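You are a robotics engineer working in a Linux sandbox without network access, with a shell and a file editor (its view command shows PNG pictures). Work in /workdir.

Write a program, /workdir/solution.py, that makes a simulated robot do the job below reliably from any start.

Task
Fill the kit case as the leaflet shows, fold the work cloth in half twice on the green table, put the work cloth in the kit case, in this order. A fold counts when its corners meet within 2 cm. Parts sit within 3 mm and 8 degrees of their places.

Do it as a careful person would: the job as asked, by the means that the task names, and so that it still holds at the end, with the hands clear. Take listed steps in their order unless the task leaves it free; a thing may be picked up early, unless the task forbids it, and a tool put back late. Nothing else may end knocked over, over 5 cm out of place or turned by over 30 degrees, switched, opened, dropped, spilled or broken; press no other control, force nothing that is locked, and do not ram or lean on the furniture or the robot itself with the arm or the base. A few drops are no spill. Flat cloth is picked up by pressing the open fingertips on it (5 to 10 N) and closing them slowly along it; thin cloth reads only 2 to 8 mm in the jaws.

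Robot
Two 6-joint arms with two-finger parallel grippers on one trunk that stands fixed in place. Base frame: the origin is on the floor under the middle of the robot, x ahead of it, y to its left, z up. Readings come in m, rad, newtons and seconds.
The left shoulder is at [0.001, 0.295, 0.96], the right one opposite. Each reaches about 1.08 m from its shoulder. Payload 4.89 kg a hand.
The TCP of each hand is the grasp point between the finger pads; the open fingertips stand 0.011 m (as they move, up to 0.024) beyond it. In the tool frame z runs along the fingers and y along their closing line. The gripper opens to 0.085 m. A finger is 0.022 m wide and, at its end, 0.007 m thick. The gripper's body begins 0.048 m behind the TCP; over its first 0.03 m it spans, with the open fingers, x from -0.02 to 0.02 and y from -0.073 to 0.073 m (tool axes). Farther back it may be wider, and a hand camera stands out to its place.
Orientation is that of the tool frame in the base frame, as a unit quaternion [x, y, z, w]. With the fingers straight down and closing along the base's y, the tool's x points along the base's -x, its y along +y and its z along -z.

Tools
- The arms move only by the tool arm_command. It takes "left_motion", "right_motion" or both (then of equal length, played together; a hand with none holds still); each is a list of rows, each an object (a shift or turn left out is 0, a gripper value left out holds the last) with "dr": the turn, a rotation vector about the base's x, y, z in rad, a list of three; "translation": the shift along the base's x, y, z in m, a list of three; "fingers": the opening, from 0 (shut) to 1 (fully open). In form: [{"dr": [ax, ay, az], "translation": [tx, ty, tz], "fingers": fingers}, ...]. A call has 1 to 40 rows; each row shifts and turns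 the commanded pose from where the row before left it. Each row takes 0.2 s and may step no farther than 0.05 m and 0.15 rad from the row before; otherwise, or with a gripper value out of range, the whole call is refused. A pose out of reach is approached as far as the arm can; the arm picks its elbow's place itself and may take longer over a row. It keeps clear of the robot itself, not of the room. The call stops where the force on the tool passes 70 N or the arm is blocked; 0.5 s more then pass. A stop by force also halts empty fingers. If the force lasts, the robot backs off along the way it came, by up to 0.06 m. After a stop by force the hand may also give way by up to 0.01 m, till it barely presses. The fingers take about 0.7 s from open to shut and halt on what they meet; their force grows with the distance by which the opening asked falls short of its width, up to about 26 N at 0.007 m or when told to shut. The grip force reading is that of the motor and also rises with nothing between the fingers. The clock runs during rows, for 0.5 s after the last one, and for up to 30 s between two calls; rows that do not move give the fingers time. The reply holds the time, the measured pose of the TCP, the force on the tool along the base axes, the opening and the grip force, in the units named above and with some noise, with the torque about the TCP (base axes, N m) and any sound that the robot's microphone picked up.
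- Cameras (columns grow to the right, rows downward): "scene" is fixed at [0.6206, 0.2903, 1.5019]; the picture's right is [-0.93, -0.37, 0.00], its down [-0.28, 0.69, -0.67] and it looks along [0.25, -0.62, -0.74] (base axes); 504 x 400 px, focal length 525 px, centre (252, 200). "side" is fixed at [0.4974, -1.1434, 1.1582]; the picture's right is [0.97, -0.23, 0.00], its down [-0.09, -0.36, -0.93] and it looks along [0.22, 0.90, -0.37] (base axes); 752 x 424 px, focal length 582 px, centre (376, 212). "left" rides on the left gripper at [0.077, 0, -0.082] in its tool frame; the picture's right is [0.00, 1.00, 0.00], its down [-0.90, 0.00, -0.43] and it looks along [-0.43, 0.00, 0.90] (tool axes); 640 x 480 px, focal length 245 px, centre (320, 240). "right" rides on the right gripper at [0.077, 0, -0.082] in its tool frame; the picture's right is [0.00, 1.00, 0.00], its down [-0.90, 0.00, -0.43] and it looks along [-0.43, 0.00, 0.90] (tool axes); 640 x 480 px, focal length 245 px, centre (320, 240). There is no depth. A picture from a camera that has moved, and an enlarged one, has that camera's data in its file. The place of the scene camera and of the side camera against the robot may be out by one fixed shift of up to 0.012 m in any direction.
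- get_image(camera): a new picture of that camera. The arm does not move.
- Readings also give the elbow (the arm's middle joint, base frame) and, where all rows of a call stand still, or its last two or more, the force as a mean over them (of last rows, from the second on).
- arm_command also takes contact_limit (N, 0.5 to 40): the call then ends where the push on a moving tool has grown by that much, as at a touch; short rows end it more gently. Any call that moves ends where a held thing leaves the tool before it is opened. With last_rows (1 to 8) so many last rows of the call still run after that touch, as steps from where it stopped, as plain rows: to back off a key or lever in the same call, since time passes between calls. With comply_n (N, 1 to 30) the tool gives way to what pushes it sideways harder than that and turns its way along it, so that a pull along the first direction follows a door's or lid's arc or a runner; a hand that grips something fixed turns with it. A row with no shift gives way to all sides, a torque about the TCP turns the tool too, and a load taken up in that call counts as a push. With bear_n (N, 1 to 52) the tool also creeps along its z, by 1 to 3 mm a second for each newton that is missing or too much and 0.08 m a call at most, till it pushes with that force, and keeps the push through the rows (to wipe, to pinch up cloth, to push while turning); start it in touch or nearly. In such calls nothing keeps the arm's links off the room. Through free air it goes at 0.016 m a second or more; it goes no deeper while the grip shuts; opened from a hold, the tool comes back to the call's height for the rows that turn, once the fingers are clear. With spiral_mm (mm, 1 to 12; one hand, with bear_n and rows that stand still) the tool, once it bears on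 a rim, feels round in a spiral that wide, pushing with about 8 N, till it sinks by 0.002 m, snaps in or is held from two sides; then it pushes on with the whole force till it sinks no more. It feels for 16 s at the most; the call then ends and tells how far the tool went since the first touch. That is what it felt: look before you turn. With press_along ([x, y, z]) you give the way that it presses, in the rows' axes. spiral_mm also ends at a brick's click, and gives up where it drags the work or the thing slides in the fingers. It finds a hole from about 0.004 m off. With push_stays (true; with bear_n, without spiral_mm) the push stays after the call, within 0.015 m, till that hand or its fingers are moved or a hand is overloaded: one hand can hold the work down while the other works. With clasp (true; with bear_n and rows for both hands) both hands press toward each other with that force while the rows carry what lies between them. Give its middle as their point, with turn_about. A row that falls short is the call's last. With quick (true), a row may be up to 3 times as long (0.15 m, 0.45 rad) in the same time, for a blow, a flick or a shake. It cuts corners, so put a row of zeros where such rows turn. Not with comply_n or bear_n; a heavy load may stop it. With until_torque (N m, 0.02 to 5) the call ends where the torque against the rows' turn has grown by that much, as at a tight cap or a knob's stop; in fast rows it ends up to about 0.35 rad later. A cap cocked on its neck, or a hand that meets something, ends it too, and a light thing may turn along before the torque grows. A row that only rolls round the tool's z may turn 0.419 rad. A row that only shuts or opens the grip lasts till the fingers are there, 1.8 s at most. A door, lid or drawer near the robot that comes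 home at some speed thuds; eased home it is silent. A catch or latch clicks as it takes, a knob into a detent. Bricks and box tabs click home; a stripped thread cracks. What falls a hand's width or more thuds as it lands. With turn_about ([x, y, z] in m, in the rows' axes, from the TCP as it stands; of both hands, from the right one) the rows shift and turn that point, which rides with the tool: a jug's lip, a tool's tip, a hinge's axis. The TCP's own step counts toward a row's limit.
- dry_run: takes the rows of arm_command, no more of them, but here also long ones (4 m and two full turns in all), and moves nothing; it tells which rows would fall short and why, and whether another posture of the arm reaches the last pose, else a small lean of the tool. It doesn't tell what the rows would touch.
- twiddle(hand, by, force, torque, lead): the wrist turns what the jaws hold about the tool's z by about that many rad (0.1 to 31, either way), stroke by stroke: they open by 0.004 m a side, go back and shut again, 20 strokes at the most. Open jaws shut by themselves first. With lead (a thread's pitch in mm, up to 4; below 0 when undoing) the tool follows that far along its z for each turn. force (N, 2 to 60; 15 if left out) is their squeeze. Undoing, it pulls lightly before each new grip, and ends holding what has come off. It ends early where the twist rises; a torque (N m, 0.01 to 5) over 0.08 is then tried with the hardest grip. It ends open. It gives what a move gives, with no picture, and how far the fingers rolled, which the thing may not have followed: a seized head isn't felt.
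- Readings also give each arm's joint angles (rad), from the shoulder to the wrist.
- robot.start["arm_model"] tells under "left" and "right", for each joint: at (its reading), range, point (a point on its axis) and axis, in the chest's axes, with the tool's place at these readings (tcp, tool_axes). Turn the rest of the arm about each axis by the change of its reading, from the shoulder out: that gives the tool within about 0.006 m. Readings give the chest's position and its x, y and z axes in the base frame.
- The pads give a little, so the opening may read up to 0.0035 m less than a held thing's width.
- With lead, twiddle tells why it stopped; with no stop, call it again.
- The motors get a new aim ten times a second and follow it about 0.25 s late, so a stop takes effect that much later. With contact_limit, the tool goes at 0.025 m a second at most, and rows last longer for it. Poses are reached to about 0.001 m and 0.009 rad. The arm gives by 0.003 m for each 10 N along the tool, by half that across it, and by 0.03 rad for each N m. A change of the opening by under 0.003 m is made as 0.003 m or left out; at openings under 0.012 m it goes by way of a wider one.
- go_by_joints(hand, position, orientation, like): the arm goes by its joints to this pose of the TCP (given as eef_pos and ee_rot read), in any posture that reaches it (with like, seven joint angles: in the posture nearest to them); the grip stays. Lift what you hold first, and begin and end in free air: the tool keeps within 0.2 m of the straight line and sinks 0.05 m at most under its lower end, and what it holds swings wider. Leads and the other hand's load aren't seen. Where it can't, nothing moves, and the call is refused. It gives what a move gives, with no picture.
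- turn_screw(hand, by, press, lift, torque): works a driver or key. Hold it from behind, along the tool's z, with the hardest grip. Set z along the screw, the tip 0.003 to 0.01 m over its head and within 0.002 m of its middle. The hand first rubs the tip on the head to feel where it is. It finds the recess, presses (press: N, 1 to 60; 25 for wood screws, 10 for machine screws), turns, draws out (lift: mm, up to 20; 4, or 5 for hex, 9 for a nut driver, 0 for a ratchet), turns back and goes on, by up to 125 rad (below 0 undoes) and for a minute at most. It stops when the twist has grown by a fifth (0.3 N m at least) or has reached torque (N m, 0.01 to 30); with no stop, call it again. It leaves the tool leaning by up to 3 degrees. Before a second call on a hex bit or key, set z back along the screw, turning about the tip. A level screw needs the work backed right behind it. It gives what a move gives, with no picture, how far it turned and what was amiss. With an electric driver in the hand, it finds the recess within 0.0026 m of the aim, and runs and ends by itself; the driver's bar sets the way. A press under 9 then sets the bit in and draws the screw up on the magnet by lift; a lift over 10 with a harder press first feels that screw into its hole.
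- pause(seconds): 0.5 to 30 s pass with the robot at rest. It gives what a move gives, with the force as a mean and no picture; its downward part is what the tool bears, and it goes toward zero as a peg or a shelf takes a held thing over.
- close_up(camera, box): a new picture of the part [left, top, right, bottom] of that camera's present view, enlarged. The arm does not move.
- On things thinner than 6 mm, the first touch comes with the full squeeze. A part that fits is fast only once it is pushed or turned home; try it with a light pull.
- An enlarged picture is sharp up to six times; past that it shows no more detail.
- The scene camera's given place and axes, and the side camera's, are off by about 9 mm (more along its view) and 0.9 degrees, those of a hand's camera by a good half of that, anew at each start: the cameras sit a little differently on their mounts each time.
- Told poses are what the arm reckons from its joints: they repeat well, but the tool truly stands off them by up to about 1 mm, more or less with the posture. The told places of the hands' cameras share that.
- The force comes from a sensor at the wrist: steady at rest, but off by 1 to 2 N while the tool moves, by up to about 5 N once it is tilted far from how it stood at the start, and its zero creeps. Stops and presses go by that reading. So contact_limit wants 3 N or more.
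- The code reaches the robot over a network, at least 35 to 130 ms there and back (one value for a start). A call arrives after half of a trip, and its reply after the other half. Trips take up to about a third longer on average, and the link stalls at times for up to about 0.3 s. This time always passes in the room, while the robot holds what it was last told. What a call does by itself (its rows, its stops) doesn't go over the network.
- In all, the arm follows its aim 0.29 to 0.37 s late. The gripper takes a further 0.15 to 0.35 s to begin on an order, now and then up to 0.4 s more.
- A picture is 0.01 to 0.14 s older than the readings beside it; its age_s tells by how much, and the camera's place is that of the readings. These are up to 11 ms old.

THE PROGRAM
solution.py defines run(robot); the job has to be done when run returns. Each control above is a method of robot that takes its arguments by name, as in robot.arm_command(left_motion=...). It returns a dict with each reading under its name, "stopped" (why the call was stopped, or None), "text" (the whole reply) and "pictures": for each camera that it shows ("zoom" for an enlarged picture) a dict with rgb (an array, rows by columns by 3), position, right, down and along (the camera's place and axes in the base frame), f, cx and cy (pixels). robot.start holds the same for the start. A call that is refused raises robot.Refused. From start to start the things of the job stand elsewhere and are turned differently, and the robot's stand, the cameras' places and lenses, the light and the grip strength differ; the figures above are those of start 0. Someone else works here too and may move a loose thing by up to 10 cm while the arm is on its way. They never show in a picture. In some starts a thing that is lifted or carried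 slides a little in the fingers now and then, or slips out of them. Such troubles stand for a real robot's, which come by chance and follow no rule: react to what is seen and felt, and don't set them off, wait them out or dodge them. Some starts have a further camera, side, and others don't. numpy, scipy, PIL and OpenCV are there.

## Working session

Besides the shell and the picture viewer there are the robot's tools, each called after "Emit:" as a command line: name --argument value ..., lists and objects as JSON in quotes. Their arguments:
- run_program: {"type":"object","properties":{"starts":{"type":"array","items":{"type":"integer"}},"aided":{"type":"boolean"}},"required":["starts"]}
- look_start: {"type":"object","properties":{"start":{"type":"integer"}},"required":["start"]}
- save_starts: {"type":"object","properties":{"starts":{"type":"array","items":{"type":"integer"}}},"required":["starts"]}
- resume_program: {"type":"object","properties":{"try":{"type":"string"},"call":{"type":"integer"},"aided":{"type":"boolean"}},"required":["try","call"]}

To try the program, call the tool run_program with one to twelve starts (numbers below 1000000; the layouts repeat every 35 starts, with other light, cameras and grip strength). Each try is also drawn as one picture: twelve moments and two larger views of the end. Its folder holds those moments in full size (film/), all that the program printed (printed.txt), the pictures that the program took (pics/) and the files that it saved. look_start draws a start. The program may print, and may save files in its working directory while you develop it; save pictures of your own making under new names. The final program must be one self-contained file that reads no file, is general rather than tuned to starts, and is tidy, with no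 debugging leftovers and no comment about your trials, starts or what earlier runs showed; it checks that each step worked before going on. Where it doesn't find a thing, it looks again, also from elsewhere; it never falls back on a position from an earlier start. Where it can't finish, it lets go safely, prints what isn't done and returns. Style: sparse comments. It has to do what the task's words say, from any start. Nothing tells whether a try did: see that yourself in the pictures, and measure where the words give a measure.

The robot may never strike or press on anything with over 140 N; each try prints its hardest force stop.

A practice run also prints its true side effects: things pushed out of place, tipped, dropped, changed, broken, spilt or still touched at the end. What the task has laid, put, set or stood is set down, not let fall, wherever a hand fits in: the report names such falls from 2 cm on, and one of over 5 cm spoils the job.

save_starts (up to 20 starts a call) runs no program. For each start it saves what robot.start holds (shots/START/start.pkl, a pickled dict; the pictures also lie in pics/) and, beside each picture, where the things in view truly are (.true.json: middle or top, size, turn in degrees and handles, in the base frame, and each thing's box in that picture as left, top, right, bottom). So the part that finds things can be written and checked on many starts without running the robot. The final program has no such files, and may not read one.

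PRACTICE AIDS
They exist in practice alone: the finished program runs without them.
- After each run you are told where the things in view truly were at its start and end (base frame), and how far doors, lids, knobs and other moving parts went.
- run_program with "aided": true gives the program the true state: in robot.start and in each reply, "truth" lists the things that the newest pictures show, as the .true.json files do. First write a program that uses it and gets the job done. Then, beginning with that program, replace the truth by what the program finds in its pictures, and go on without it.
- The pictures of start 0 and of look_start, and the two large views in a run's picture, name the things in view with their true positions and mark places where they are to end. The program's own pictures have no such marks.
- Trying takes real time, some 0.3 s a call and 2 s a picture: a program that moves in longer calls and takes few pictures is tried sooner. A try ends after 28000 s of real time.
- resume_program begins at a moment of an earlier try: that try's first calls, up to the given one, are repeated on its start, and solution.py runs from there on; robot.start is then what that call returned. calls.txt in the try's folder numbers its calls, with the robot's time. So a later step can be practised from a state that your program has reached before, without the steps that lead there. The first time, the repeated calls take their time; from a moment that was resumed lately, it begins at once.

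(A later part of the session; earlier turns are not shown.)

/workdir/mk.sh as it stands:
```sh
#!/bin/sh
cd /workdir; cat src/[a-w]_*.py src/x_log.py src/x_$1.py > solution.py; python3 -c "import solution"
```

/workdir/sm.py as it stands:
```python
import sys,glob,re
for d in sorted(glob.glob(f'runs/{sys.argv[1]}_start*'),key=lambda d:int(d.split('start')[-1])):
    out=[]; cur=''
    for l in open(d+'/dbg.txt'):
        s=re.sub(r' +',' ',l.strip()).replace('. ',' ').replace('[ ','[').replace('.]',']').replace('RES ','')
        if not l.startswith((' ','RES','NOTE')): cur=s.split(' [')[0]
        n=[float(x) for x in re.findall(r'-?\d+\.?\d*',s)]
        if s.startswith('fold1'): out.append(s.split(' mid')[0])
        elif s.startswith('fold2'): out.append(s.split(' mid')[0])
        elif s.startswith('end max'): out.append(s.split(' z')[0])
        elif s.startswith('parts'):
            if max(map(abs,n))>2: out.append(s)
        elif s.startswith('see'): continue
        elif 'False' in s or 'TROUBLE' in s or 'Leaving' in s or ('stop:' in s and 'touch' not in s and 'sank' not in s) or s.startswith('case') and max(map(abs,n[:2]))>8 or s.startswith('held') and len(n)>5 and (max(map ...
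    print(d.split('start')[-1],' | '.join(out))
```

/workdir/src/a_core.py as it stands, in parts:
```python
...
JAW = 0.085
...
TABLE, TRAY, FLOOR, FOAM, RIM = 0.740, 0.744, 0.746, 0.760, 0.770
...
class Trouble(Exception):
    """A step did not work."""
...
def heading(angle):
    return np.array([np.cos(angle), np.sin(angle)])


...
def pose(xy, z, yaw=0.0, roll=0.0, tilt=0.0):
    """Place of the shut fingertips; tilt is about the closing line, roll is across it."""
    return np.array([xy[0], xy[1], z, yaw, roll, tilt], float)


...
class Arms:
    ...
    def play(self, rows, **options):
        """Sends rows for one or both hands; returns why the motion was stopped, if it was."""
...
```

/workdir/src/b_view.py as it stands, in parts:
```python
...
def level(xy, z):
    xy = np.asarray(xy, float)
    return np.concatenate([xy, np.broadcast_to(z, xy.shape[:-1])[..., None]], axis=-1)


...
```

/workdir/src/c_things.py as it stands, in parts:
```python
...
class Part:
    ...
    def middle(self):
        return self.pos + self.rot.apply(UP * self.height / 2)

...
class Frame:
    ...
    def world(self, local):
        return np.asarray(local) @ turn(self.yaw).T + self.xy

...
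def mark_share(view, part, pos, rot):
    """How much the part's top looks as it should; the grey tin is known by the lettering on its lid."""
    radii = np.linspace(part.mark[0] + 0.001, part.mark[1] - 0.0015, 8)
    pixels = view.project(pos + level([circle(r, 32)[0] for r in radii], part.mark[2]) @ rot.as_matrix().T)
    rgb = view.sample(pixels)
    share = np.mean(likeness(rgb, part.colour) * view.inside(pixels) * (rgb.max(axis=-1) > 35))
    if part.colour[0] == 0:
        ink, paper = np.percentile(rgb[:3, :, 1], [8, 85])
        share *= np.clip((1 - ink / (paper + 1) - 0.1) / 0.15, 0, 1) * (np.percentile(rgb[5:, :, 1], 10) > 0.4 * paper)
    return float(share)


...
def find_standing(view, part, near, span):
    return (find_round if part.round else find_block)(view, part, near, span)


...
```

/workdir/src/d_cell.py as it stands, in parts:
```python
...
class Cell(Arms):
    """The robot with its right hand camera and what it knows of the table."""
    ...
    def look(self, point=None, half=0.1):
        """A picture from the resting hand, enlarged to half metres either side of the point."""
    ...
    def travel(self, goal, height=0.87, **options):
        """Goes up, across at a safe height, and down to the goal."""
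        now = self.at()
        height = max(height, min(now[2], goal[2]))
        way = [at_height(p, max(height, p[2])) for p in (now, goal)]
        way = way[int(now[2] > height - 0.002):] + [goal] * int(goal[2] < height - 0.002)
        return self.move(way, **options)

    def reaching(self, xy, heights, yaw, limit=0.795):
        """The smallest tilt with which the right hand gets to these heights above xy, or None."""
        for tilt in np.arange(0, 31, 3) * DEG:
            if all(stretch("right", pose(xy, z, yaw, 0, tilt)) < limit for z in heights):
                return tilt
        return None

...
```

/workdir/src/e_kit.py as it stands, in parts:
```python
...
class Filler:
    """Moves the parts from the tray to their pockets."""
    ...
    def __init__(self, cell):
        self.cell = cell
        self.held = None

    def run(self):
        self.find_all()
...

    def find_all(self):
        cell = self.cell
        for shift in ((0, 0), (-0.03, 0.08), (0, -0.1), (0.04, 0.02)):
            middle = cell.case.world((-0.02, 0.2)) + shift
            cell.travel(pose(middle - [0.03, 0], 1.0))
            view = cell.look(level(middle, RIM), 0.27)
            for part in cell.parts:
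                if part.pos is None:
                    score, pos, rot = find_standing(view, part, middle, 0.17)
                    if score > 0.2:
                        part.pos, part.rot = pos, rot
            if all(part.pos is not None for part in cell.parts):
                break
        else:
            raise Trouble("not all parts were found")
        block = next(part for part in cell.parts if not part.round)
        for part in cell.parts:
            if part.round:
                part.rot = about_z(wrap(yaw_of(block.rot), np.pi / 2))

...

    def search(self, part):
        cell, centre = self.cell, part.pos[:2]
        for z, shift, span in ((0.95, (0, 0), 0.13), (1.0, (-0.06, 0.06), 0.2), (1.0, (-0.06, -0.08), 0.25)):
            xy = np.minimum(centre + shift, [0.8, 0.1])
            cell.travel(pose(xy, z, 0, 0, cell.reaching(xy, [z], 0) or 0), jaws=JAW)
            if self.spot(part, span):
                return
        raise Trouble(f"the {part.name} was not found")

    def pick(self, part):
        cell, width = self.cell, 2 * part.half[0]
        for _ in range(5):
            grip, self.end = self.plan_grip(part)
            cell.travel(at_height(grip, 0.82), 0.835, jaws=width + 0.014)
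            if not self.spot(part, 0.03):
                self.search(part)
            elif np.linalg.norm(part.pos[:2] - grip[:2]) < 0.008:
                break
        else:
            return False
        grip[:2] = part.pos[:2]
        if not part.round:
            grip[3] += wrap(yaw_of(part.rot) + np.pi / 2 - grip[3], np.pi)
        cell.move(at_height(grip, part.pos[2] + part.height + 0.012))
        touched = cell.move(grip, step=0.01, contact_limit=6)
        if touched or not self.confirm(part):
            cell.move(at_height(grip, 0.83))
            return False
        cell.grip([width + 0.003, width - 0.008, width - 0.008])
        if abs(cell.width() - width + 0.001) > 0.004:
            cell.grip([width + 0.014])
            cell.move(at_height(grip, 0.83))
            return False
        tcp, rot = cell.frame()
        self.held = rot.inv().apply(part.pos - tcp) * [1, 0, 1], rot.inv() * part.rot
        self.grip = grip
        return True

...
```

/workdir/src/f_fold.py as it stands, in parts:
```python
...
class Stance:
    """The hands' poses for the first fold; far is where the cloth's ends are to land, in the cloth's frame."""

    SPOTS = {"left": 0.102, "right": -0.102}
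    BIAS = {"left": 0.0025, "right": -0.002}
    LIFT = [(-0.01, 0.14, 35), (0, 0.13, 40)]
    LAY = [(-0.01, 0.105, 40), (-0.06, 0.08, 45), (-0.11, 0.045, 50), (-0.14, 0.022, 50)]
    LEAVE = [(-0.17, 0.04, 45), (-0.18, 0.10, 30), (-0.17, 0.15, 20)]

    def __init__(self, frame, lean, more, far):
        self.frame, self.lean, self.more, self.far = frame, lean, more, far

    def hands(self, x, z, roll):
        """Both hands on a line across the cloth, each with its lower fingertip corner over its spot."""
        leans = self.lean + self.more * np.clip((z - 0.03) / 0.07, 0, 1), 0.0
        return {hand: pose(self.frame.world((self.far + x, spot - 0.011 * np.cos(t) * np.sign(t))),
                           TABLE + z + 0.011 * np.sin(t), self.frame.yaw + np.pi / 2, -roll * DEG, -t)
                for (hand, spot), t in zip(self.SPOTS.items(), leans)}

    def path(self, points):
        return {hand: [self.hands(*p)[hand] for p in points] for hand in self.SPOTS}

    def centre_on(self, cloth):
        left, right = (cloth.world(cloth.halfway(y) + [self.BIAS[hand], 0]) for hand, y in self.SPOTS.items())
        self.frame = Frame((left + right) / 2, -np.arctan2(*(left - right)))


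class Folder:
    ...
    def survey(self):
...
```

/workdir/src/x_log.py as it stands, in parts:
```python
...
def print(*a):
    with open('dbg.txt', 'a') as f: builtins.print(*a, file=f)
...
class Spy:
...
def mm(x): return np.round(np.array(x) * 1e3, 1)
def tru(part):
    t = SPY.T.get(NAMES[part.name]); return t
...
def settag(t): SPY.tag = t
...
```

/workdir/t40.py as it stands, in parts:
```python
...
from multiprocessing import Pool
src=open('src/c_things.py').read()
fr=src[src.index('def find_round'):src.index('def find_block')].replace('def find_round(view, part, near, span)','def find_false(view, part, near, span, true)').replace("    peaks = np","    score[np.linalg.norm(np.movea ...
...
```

```bash
cd /workdir; python3 - <<'E'
import re
def sub(f,a,b):
    s=open(f).read(); assert s.count(a)==1,(f,a,s.count(a)); open(f,'w').write(s.replace(a,b))
sub('src/c_things.py','''        ink, paper = np.percentile(rgb[:3, :, 1], [8, 85])
        share *= np.clip((1 - ink / (paper + 1) - 0.1) / 0.15, 0, 1) * (np.percentile(rgb[5:, :, 1], 10) > 0.4 * paper)
''','''        steps = np.abs(np.diff(rgb[..., 1]))
        share *= np.clip(steps[2:4].mean() / (0.9 * steps[5:].mean() + 0.5) - 1, 0, 1)
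''')
s=open('src/e_kit.py').read()
a=s.index('    def find_all'); b=s.index('        block = next')
s=s[:a]+'''    def scan(self, parts, places):
        """Looks down on one place after another until these parts are clearly seen."""
        cell, scores = self.cell, dict.fromkeys(parts, 0.2)
        for place in places:
            xy = np.minimum(place - [0.03, 0], [0.8, 0.1])
            cell.travel(pose(xy, 1.0, 0, 0, cell.reaching(xy, [1.0], 0) or 0), jaws=JAW)
            view = cell.look(level(place, RIM), 0.27)
            for part in parts:
                score, pos, rot = find_standing(view, part, place, 0.17)
                if score > scores[part]:
                    scores[part], part.pos, part.rot = score, pos, rot
            if min(scores.values()) > 0.28:
                break
        missing = [part.name for part in parts if scores[part] <= 0.2]
        if missing:
            raise Trouble(f"the {' and the '.join(missing)} could not be found")

    def find_all(self):
        cell = self.cell
        self.tray = cell.case.world((-0.02, 0.2)) + np.array([(0, 0), (-0.03, 0.08), (0, -0.1), (0.04, 0.02)])
        self.scan(cell.parts, self.tray)
'''+s[b:]
a=s.index('    def search'); b=s.index('    def pick')
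s=s[:a]+'''    def search(self, part):
        self.scan([part], [part.pos[:2], *self.tray, self.cell.case.xy])

'''+s[b:]
s=s.replace('''        self.held = None

    def run''','''        self.tray = self.held = self.grip = self.end = None

    def run''')
open('src/e_kit.py','w').write(s)
sub('src/f_fold.py','BIAS = {"left": 0.0025, "right": -0.002}','BIAS = {"left": 0.0, "right": -0.0015}')
sub('src/f_fold.py','LAY = [(-0.01, 0.105, 40)','LAY = [(-0.02, 0.105, 40)')
E
cat > src/x_drop.py <<'E'
def run(robot):
    global SPY
    SPY = Spy(robot); cell = Cell(SPY); f = SPY.filler = Filler(cell); SPY.cell = cell
    rng = np.random.default_rng(int(robot.start['right_eef_pos'][0] * 1e4))
    def snap(part):
        xy = np.minimum(part.pos[:2] - [0.03, 0], [0.8, 0.1]); cell.travel(pose(xy, 1.0, 0, 0, cell.reaching(xy, [1.0], 0) or 0), jaws=JAW)
        cell.look(level(part.pos[:2], RIM), 0.27)
        t = tru(part); builtins.print(part.name, t['tilt'], t['yaw'], mm(np.array(t['centre']) - part.middle()), end='; ')
        return t
    try:
        cell.survey(); f.find_all()
        for k in (2, 3, 6, 7, 0, 4):
            part = cell.parts[k]
            for mode in (0, 1):
                settag('pick')
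                if not f.pick(part): break
                rows = [{'translation': [0, 0, 0.026]} for _ in range(3)]
                if mode == 0: rows[0]['fingers'] = (2 * part.half[0] + 0.012) / JAW
                else:
                    a = rng.uniform(2.2, 4.1) if part.pos[0] > 0.8 else rng.uniform(0, 6.28)
                    rows = [{'translation': [0, 0, 0.02]}] * 2 + [{'translation': [*(0.02 * heading(a)).tolist(), 0.003]} for _ in range(2)] + [{'translation': [0, 0, 0.03]}]
                    rows[2]['fingers'] = (2 * part.half[0] + 0.012) / JAW
                cell.play({'right': rows}); f.held = None
                settag('lying ' + part.name); t = snap(part)
                if t['tilt'] > 20:
                    xy = np.array(t['centre'][:2]); cell.travel(pose(xy, 0.85, 0.5, 0, cell.reaching(xy, [0.85], 0.5) or 0)); cell.look(np.array(t['centre']), 0.07)
                    break
                part.pos[:2] = t['centre'][:2]
    except Trouble as e:
        print('TROUBLE', e); builtins.print('TROUBLE', e)
    finally:
        pickle.dump(dict(log=SPY.log, mount=cell.mount, gain=cell.gain), open('log.pkl', 'wb'))
E
./mk.sh drop
```

```text
(no output)
```

Emit:
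run_program --starts '[212,213,214]' --aided true

```text
start 212: the program ran to its end; ended at 225 s after 168 calls; force stops 0; side effects: none; picture: runs/062_start212/film.png
truly, at the start (base frame, m): kit case middle [0.787, -0.156, 0.755], turned -85.0 degrees; amber bead tube middle [0.833, 0.022, 0.772], turned -89.0 degrees; rose kit spool middle [0.769, 0.02, 0.766], turned -89.0 degrees; mint kit spool middle [0.831, 0.088, 0.766], turned -89.0 degrees; blue bead tube middle [0.767, 0.086, 0.772], turned -89.0 degrees; clasp tin middle [0.697, 0.019, 0.759], turned -89.0 degrees; needle case middle [0.891, 0.023, 0.77], turned -89.0 degrees; glue stick middle [0.889, 0.089, 0.775], turned -89.0 degrees; wax block middle [0.695, 0.086, 0.76], turned 1.0 degrees; work cloth middle [0.732, -0.448, 0.741], its own corners [[0.61, -0.301, 0.741], [0.586, -0.56, 0.741], [0.847, -0.588, 0.741], [0.872, -0.329, 0.741]], 100% lying open; green table top [0.9, 0.005, 0.74], turned -90.0 degrees; kit case top [0.851, -0.15, 0.746], turned -85.0 degrees; goods tray middle [0.786, 0.053, 0.746], turned -89.0 degrees; calculator middle [0.45, -0.73, 0.81], turned 174.0 degrees
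truly, at the end (base frame, m): kit case middle [0.787, -0.156, 0.755], turned -85.0 degrees; amber bead tube middle [0.829, 0.022, 0.772], turned -92.0 degrees; rose kit spool middle [0.769, 0.02, 0.766], turned -89.0 degrees; mint kit spool middle [0.792, 0.09, 0.766], turned -86.0 degrees; blue bead tube middle [0.753, 0.078, 0.772], turned -95.0 degrees; clasp tin middle [0.697, 0.019, 0.759], turned -89.0 degrees; needle case middle [0.874, 0.04, 0.77], turned -90.0 degrees; glue stick middle [0.884, 0.087, 0.775], turned -97.0 degrees; wax block middle [0.695, 0.099, 0.76], turned 2.0 degrees; work cloth middle [0.732, -0.448, 0.741], its own corners [[0.61, -0.301, 0.741], [0.586, -0.56, 0.741], [0.847, -0.588, 0.741], [0.872, -0.329, 0.741]], 100% lying open; green table top [0.9, 0.005, 0.74], turned -90.0 degrees; kit case top [0.851, -0.15, 0.746], turned -85.0 degrees; goods tray middle [0.786, 0.053, 0.746], turned -89.0 degrees; teal t-shirt middle [0.757, 0.367, 0.762], its own corners (two of the hem, then the upper outer ends) [[0.706, 0.36, 0.745], [0.725, 0.369, 0.742], [0.795, 0.31, 0.741], [0.673, 0.445, 0.741]], the middle of its top edge [0.805, 0.411, 0.742], 23% lying open
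blue bead tube 0 -92.0 [ 1.2 -0.2  0. ]; blue bead tube 0 -95.0 [-16.4  -7.7   0. ]; amber bead tube 0 -92.0 [0.8 0.2 0. ]; amber bead tube 0 -92.0 [-5.2 -0.   0. ]; glue stick 0 -89.0 [ 0.1 -0.5  0. ]; glue stick 0 -97.0 [-4.3 -2.8  0. ]; needle case 0 -89.0 [-0.4 -0.9  0. ]; needle case 0 -90.0 [-16.9  16.1   0. ]; mint spool 0 -88.0 [-0.8 -1.3  0. ]; mint spool 0 -86.0 [-39.9   2.    0. ]; wax block 0 2.0 [-0.2 -0.2  0. ]; wax block 0 2.0 [ 0.2 10.9  0. ];

start 213: the program ran to its end; ended at 218 s after 168 calls; force stops 0; side effects: none; picture: runs/062_start213/film.png
truly, at the start (base frame, m): kit case middle [0.789, -0.151, 0.755], turned -95.0 degrees; amber bead tube middle [0.804, 0.019, 0.772], turned -90.0 degrees; rose kit spool middle [0.74, 0.019, 0.766], turned -90.0 degrees; mint kit spool middle [0.804, 0.085, 0.766], turned -90.0 degrees; blue bead tube middle [0.74, 0.085, 0.772], turned -90.0 degrees; clasp tin middle [0.668, 0.021, 0.759], turned -90.0 degrees; needle case middle [0.862, 0.019, 0.77], turned -90.0 degrees; glue stick middle [0.862, 0.085, 0.775], turned -90.0 degrees; wax block middle [0.668, 0.088, 0.76], turned 0.0 degrees; work cloth middle [0.748, -0.417, 0.741], its own corners [[0.607, -0.289, 0.741], [0.619, -0.549, 0.741], [0.881, -0.54, 0.741], [0.869, -0.28, 0.741]], 100% lying open; green table top [0.9, 0.005, 0.74], turned -90.0 degrees; kit case top [0.853, -0.157, 0.746], turned -95.0 degrees; goods tray middle [0.758, 0.052, 0.746], turned -90.0 degrees; calculator middle [0.45, -0.73, 0.81], turned 174.0 degrees; teal t-shirt middle [0.758, 0.367, 0.762], its own corners (two of the hem, then the upper outer ends) [[0.706, 0.36, 0.745], [0.725, 0.368, 0.742], [0.795, 0.309, 0.741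], [0.673, 0.445, 0.741]], the middle of its top edge [0.805, 0.411, 0.742], 23% lying open; rubber stamp middle [0.48, -0.85, 0.839], turned -172.0 degrees
truly, at the end (base frame, m): kit case middle [0.789, -0.151, 0.755], turned -95.0 degrees; amber bead tube middle [0.778, 0.024, 0.772], turned -97.0 degrees; rose kit spool middle [0.74, 0.019, 0.766], turned -90.0 degrees; mint kit spool middle [0.794, 0.08, 0.766], turned -88.0 degrees; blue bead tube middle [0.73, 0.071, 0.772], turned -97.0 degrees; clasp tin middle [0.668, 0.021, 0.759], turned -90.0 degrees; needle case middle [0.855, 0.017, 0.77], turned -94.0 degrees; glue stick middle [0.839, 0.093, 0.775], turned -91.0 degrees; wax block middle [0.679, 0.07, 0.76], turned 1.0 degrees; work cloth middle [0.748, -0.417, 0.741], its own corners [[0.607, -0.289, 0.741], [0.619, -0.549, 0.741], [0.881, -0.54, 0.741], [0.869, -0.28, 0.741]], 100% lying open; green table top [0.9, 0.005, 0.74], turned -90.0 degrees; kit case top [0.853, -0.157, 0.746], turned -95.0 degrees; goods tray middle [0.758, 0.052, 0.746], turned -90.0 degrees; teal t-shirt middle [0.758, 0.367, 0.762], its own corners (two of the hem, then the upper outer ends) [[0.706, 0.36, 0.745], [0.725, 0.368, 0.742], [0.795, 0.309, 0.741], [0.673, 0.445, 0.741]], the middle of its top edge [0.805, 0.411, 0.742], 23% lying open
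blue bead tube 0 -91.0 [-0.4 -1.2  0. ]; blue bead tube 0 -97.0 [-10.2 -14.8   0. ]; amber bead tube 0 -95.0 [-0.1 -1.2  0. ]; amber bead tube 0 -97.0 [-26.    3.9   0. ]; glue stick 0 -96.0 [ 0.4 -1.3  0. ]; glue stick 0 -91.0 [-21.5   7.1   0. ]; needle case 0 -91.0 [ 0.3 -1.2  0. ]; needle case 0 -94.0 [-7.  -3.3  0. ]; mint spool 0 -89.0 [-1.1 -0.3  0. ]; mint spool 0 -88.0 [-9.8 -7.4  0. ]; wax block 0 0.0 [-0.3 -0.3  0. ]; wax block 0 1.0 [ 11.  -20.4   0. ];

start 214: the program ran to its end; ended at 237 s after 168 calls; force stops 0; side effects: none; picture: runs/062_start214/film.png
truly, at the start (base frame, m): kit case middle [0.748, -0.143, 0.755], turned -92.0 degrees; amber bead tube middle [0.801, 0.017, 0.772], turned -90.0 degrees; rose kit spool middle [0.737, 0.017, 0.766], turned -90.0 degrees; mint kit spool middle [0.801, 0.083, 0.766], turned -90.0 degrees; blue bead tube middle [0.737, 0.083, 0.772], turned -90.0 degrees; clasp tin middle [0.665, 0.018, 0.759], turned -90.0 degrees; needle case middle [0.859, 0.017, 0.77], turned -90.0 degrees; glue stick middle [0.859, 0.083, 0.775], turned -90.0 degrees; wax block middle [0.665, 0.085, 0.76], turned 0.0 degrees; work cloth middle [0.775, -0.455, 0.741], its own corners [[0.651, -0.31, 0.741], [0.631, -0.569, 0.741], [0.892, -0.593, 0.741], [0.913, -0.334, 0.741]], 100% lying open; green table top [0.9, 0.005, 0.74], turned -90.0 degrees; kit case top [0.812, -0.145, 0.746], turned -92.0 degrees; calculator middle [0.45, -0.73, 0.81], turned 174.0 degrees; goods tray middle [0.755, 0.05, 0.746], turned -90.0 degrees; order card middle [0.27, -0.72, 0.8], turned 176.0 degrees; teal t-shirt middle [0.757, 0.367, 0.762], its own corners (two of the hem, then the upper outer ends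) [[0.706, 0.36, 0.745], [0.725, 0.369, 0.742], [0.795, 0.31, 0.741], [0.673, 0.445, 0.741]], the middle of its top edge [0.805, 0.411, 0.742], 23% lying open
truly, at the end (base frame, m): kit case middle [0.748, -0.143, 0.755], turned -92.0 degrees; amber bead tube middle [0.823, 0.024, 0.772], turned -94.0 degrees; rose kit spool middle [0.737, 0.017, 0.766], turned -90.0 degrees; mint kit spool middle [0.777, 0.082, 0.766], turned -87.0 degrees; blue bead tube middle [0.737, 0.085, 0.772], turned -98.0 degrees; clasp tin middle [0.665, 0.018, 0.759], turned -90.0 degrees; needle case middle [0.851, 0.017, 0.77], turned -79.0 degrees; glue stick middle [0.834, 0.092, 0.775], turned -90.0 degrees; wax block middle [0.684, 0.093, 0.76], turned -2.0 degrees; work cloth middle [0.775, -0.455, 0.741], its own corners [[0.651, -0.31, 0.741], [0.631, -0.569, 0.741], [0.892, -0.593, 0.741], [0.913, -0.334, 0.741]], 100% lying open; green table top [0.9, 0.005, 0.74], turned -90.0 degrees; kit case top [0.812, -0.145, 0.746], turned -92.0 degrees; goods tray middle [0.755, 0.05, 0.746], turned -90.0 degrees; teal t-shirt middle [0.757, 0.367, 0.762], its own corners (two of the hem, then the upper outer ends) [[0.706, 0.36, 0.745], [0.725, 0.369, 0.742], [0.795, 0.31, 0.741], [0.673, 0.445, 0.741]], the middle of its top edge [0.805, 0.411, 0.742], 23% lying open
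blue bead tube 0 -92.0 [ 1.  -0.2  0. ]; blue bead tube 0 -98.0 [1.  1.7 0. ]; amber bead tube 0 -90.0 [ 1.3 -0.3  0. ]; amber bead tube 0 -94.0 [23.  7.  0.]; glue stick 0 -90.0 [ 1.8 -0.6  0. ]; glue stick 0 -90.0 [-23.2   8.4   0. ]; needle case 0 -89.0 [ 2.6 -1.2  0. ]; needle case 0 -79.0 [-6.6 -1.2  0. ]; mint spool 0 -89.0 [ 0.5 -0.7  0. ]; mint spool 0 -87.0 [-22.3  -2.2   0. ]; wax block 0 -1.0 [2.7 0.2 0. ]; wax block 0 -2.0 [19.5  6.3  0. ];
```

```bash
cd /workdir; ./mk.sh full; sed -i 's/or s.startswith(.case.) and/or s.startswith("spot") and max(map(abs,n[1:3]))>4 or s.startswith("case") and/' sm.py
```

```text
(no output)
```

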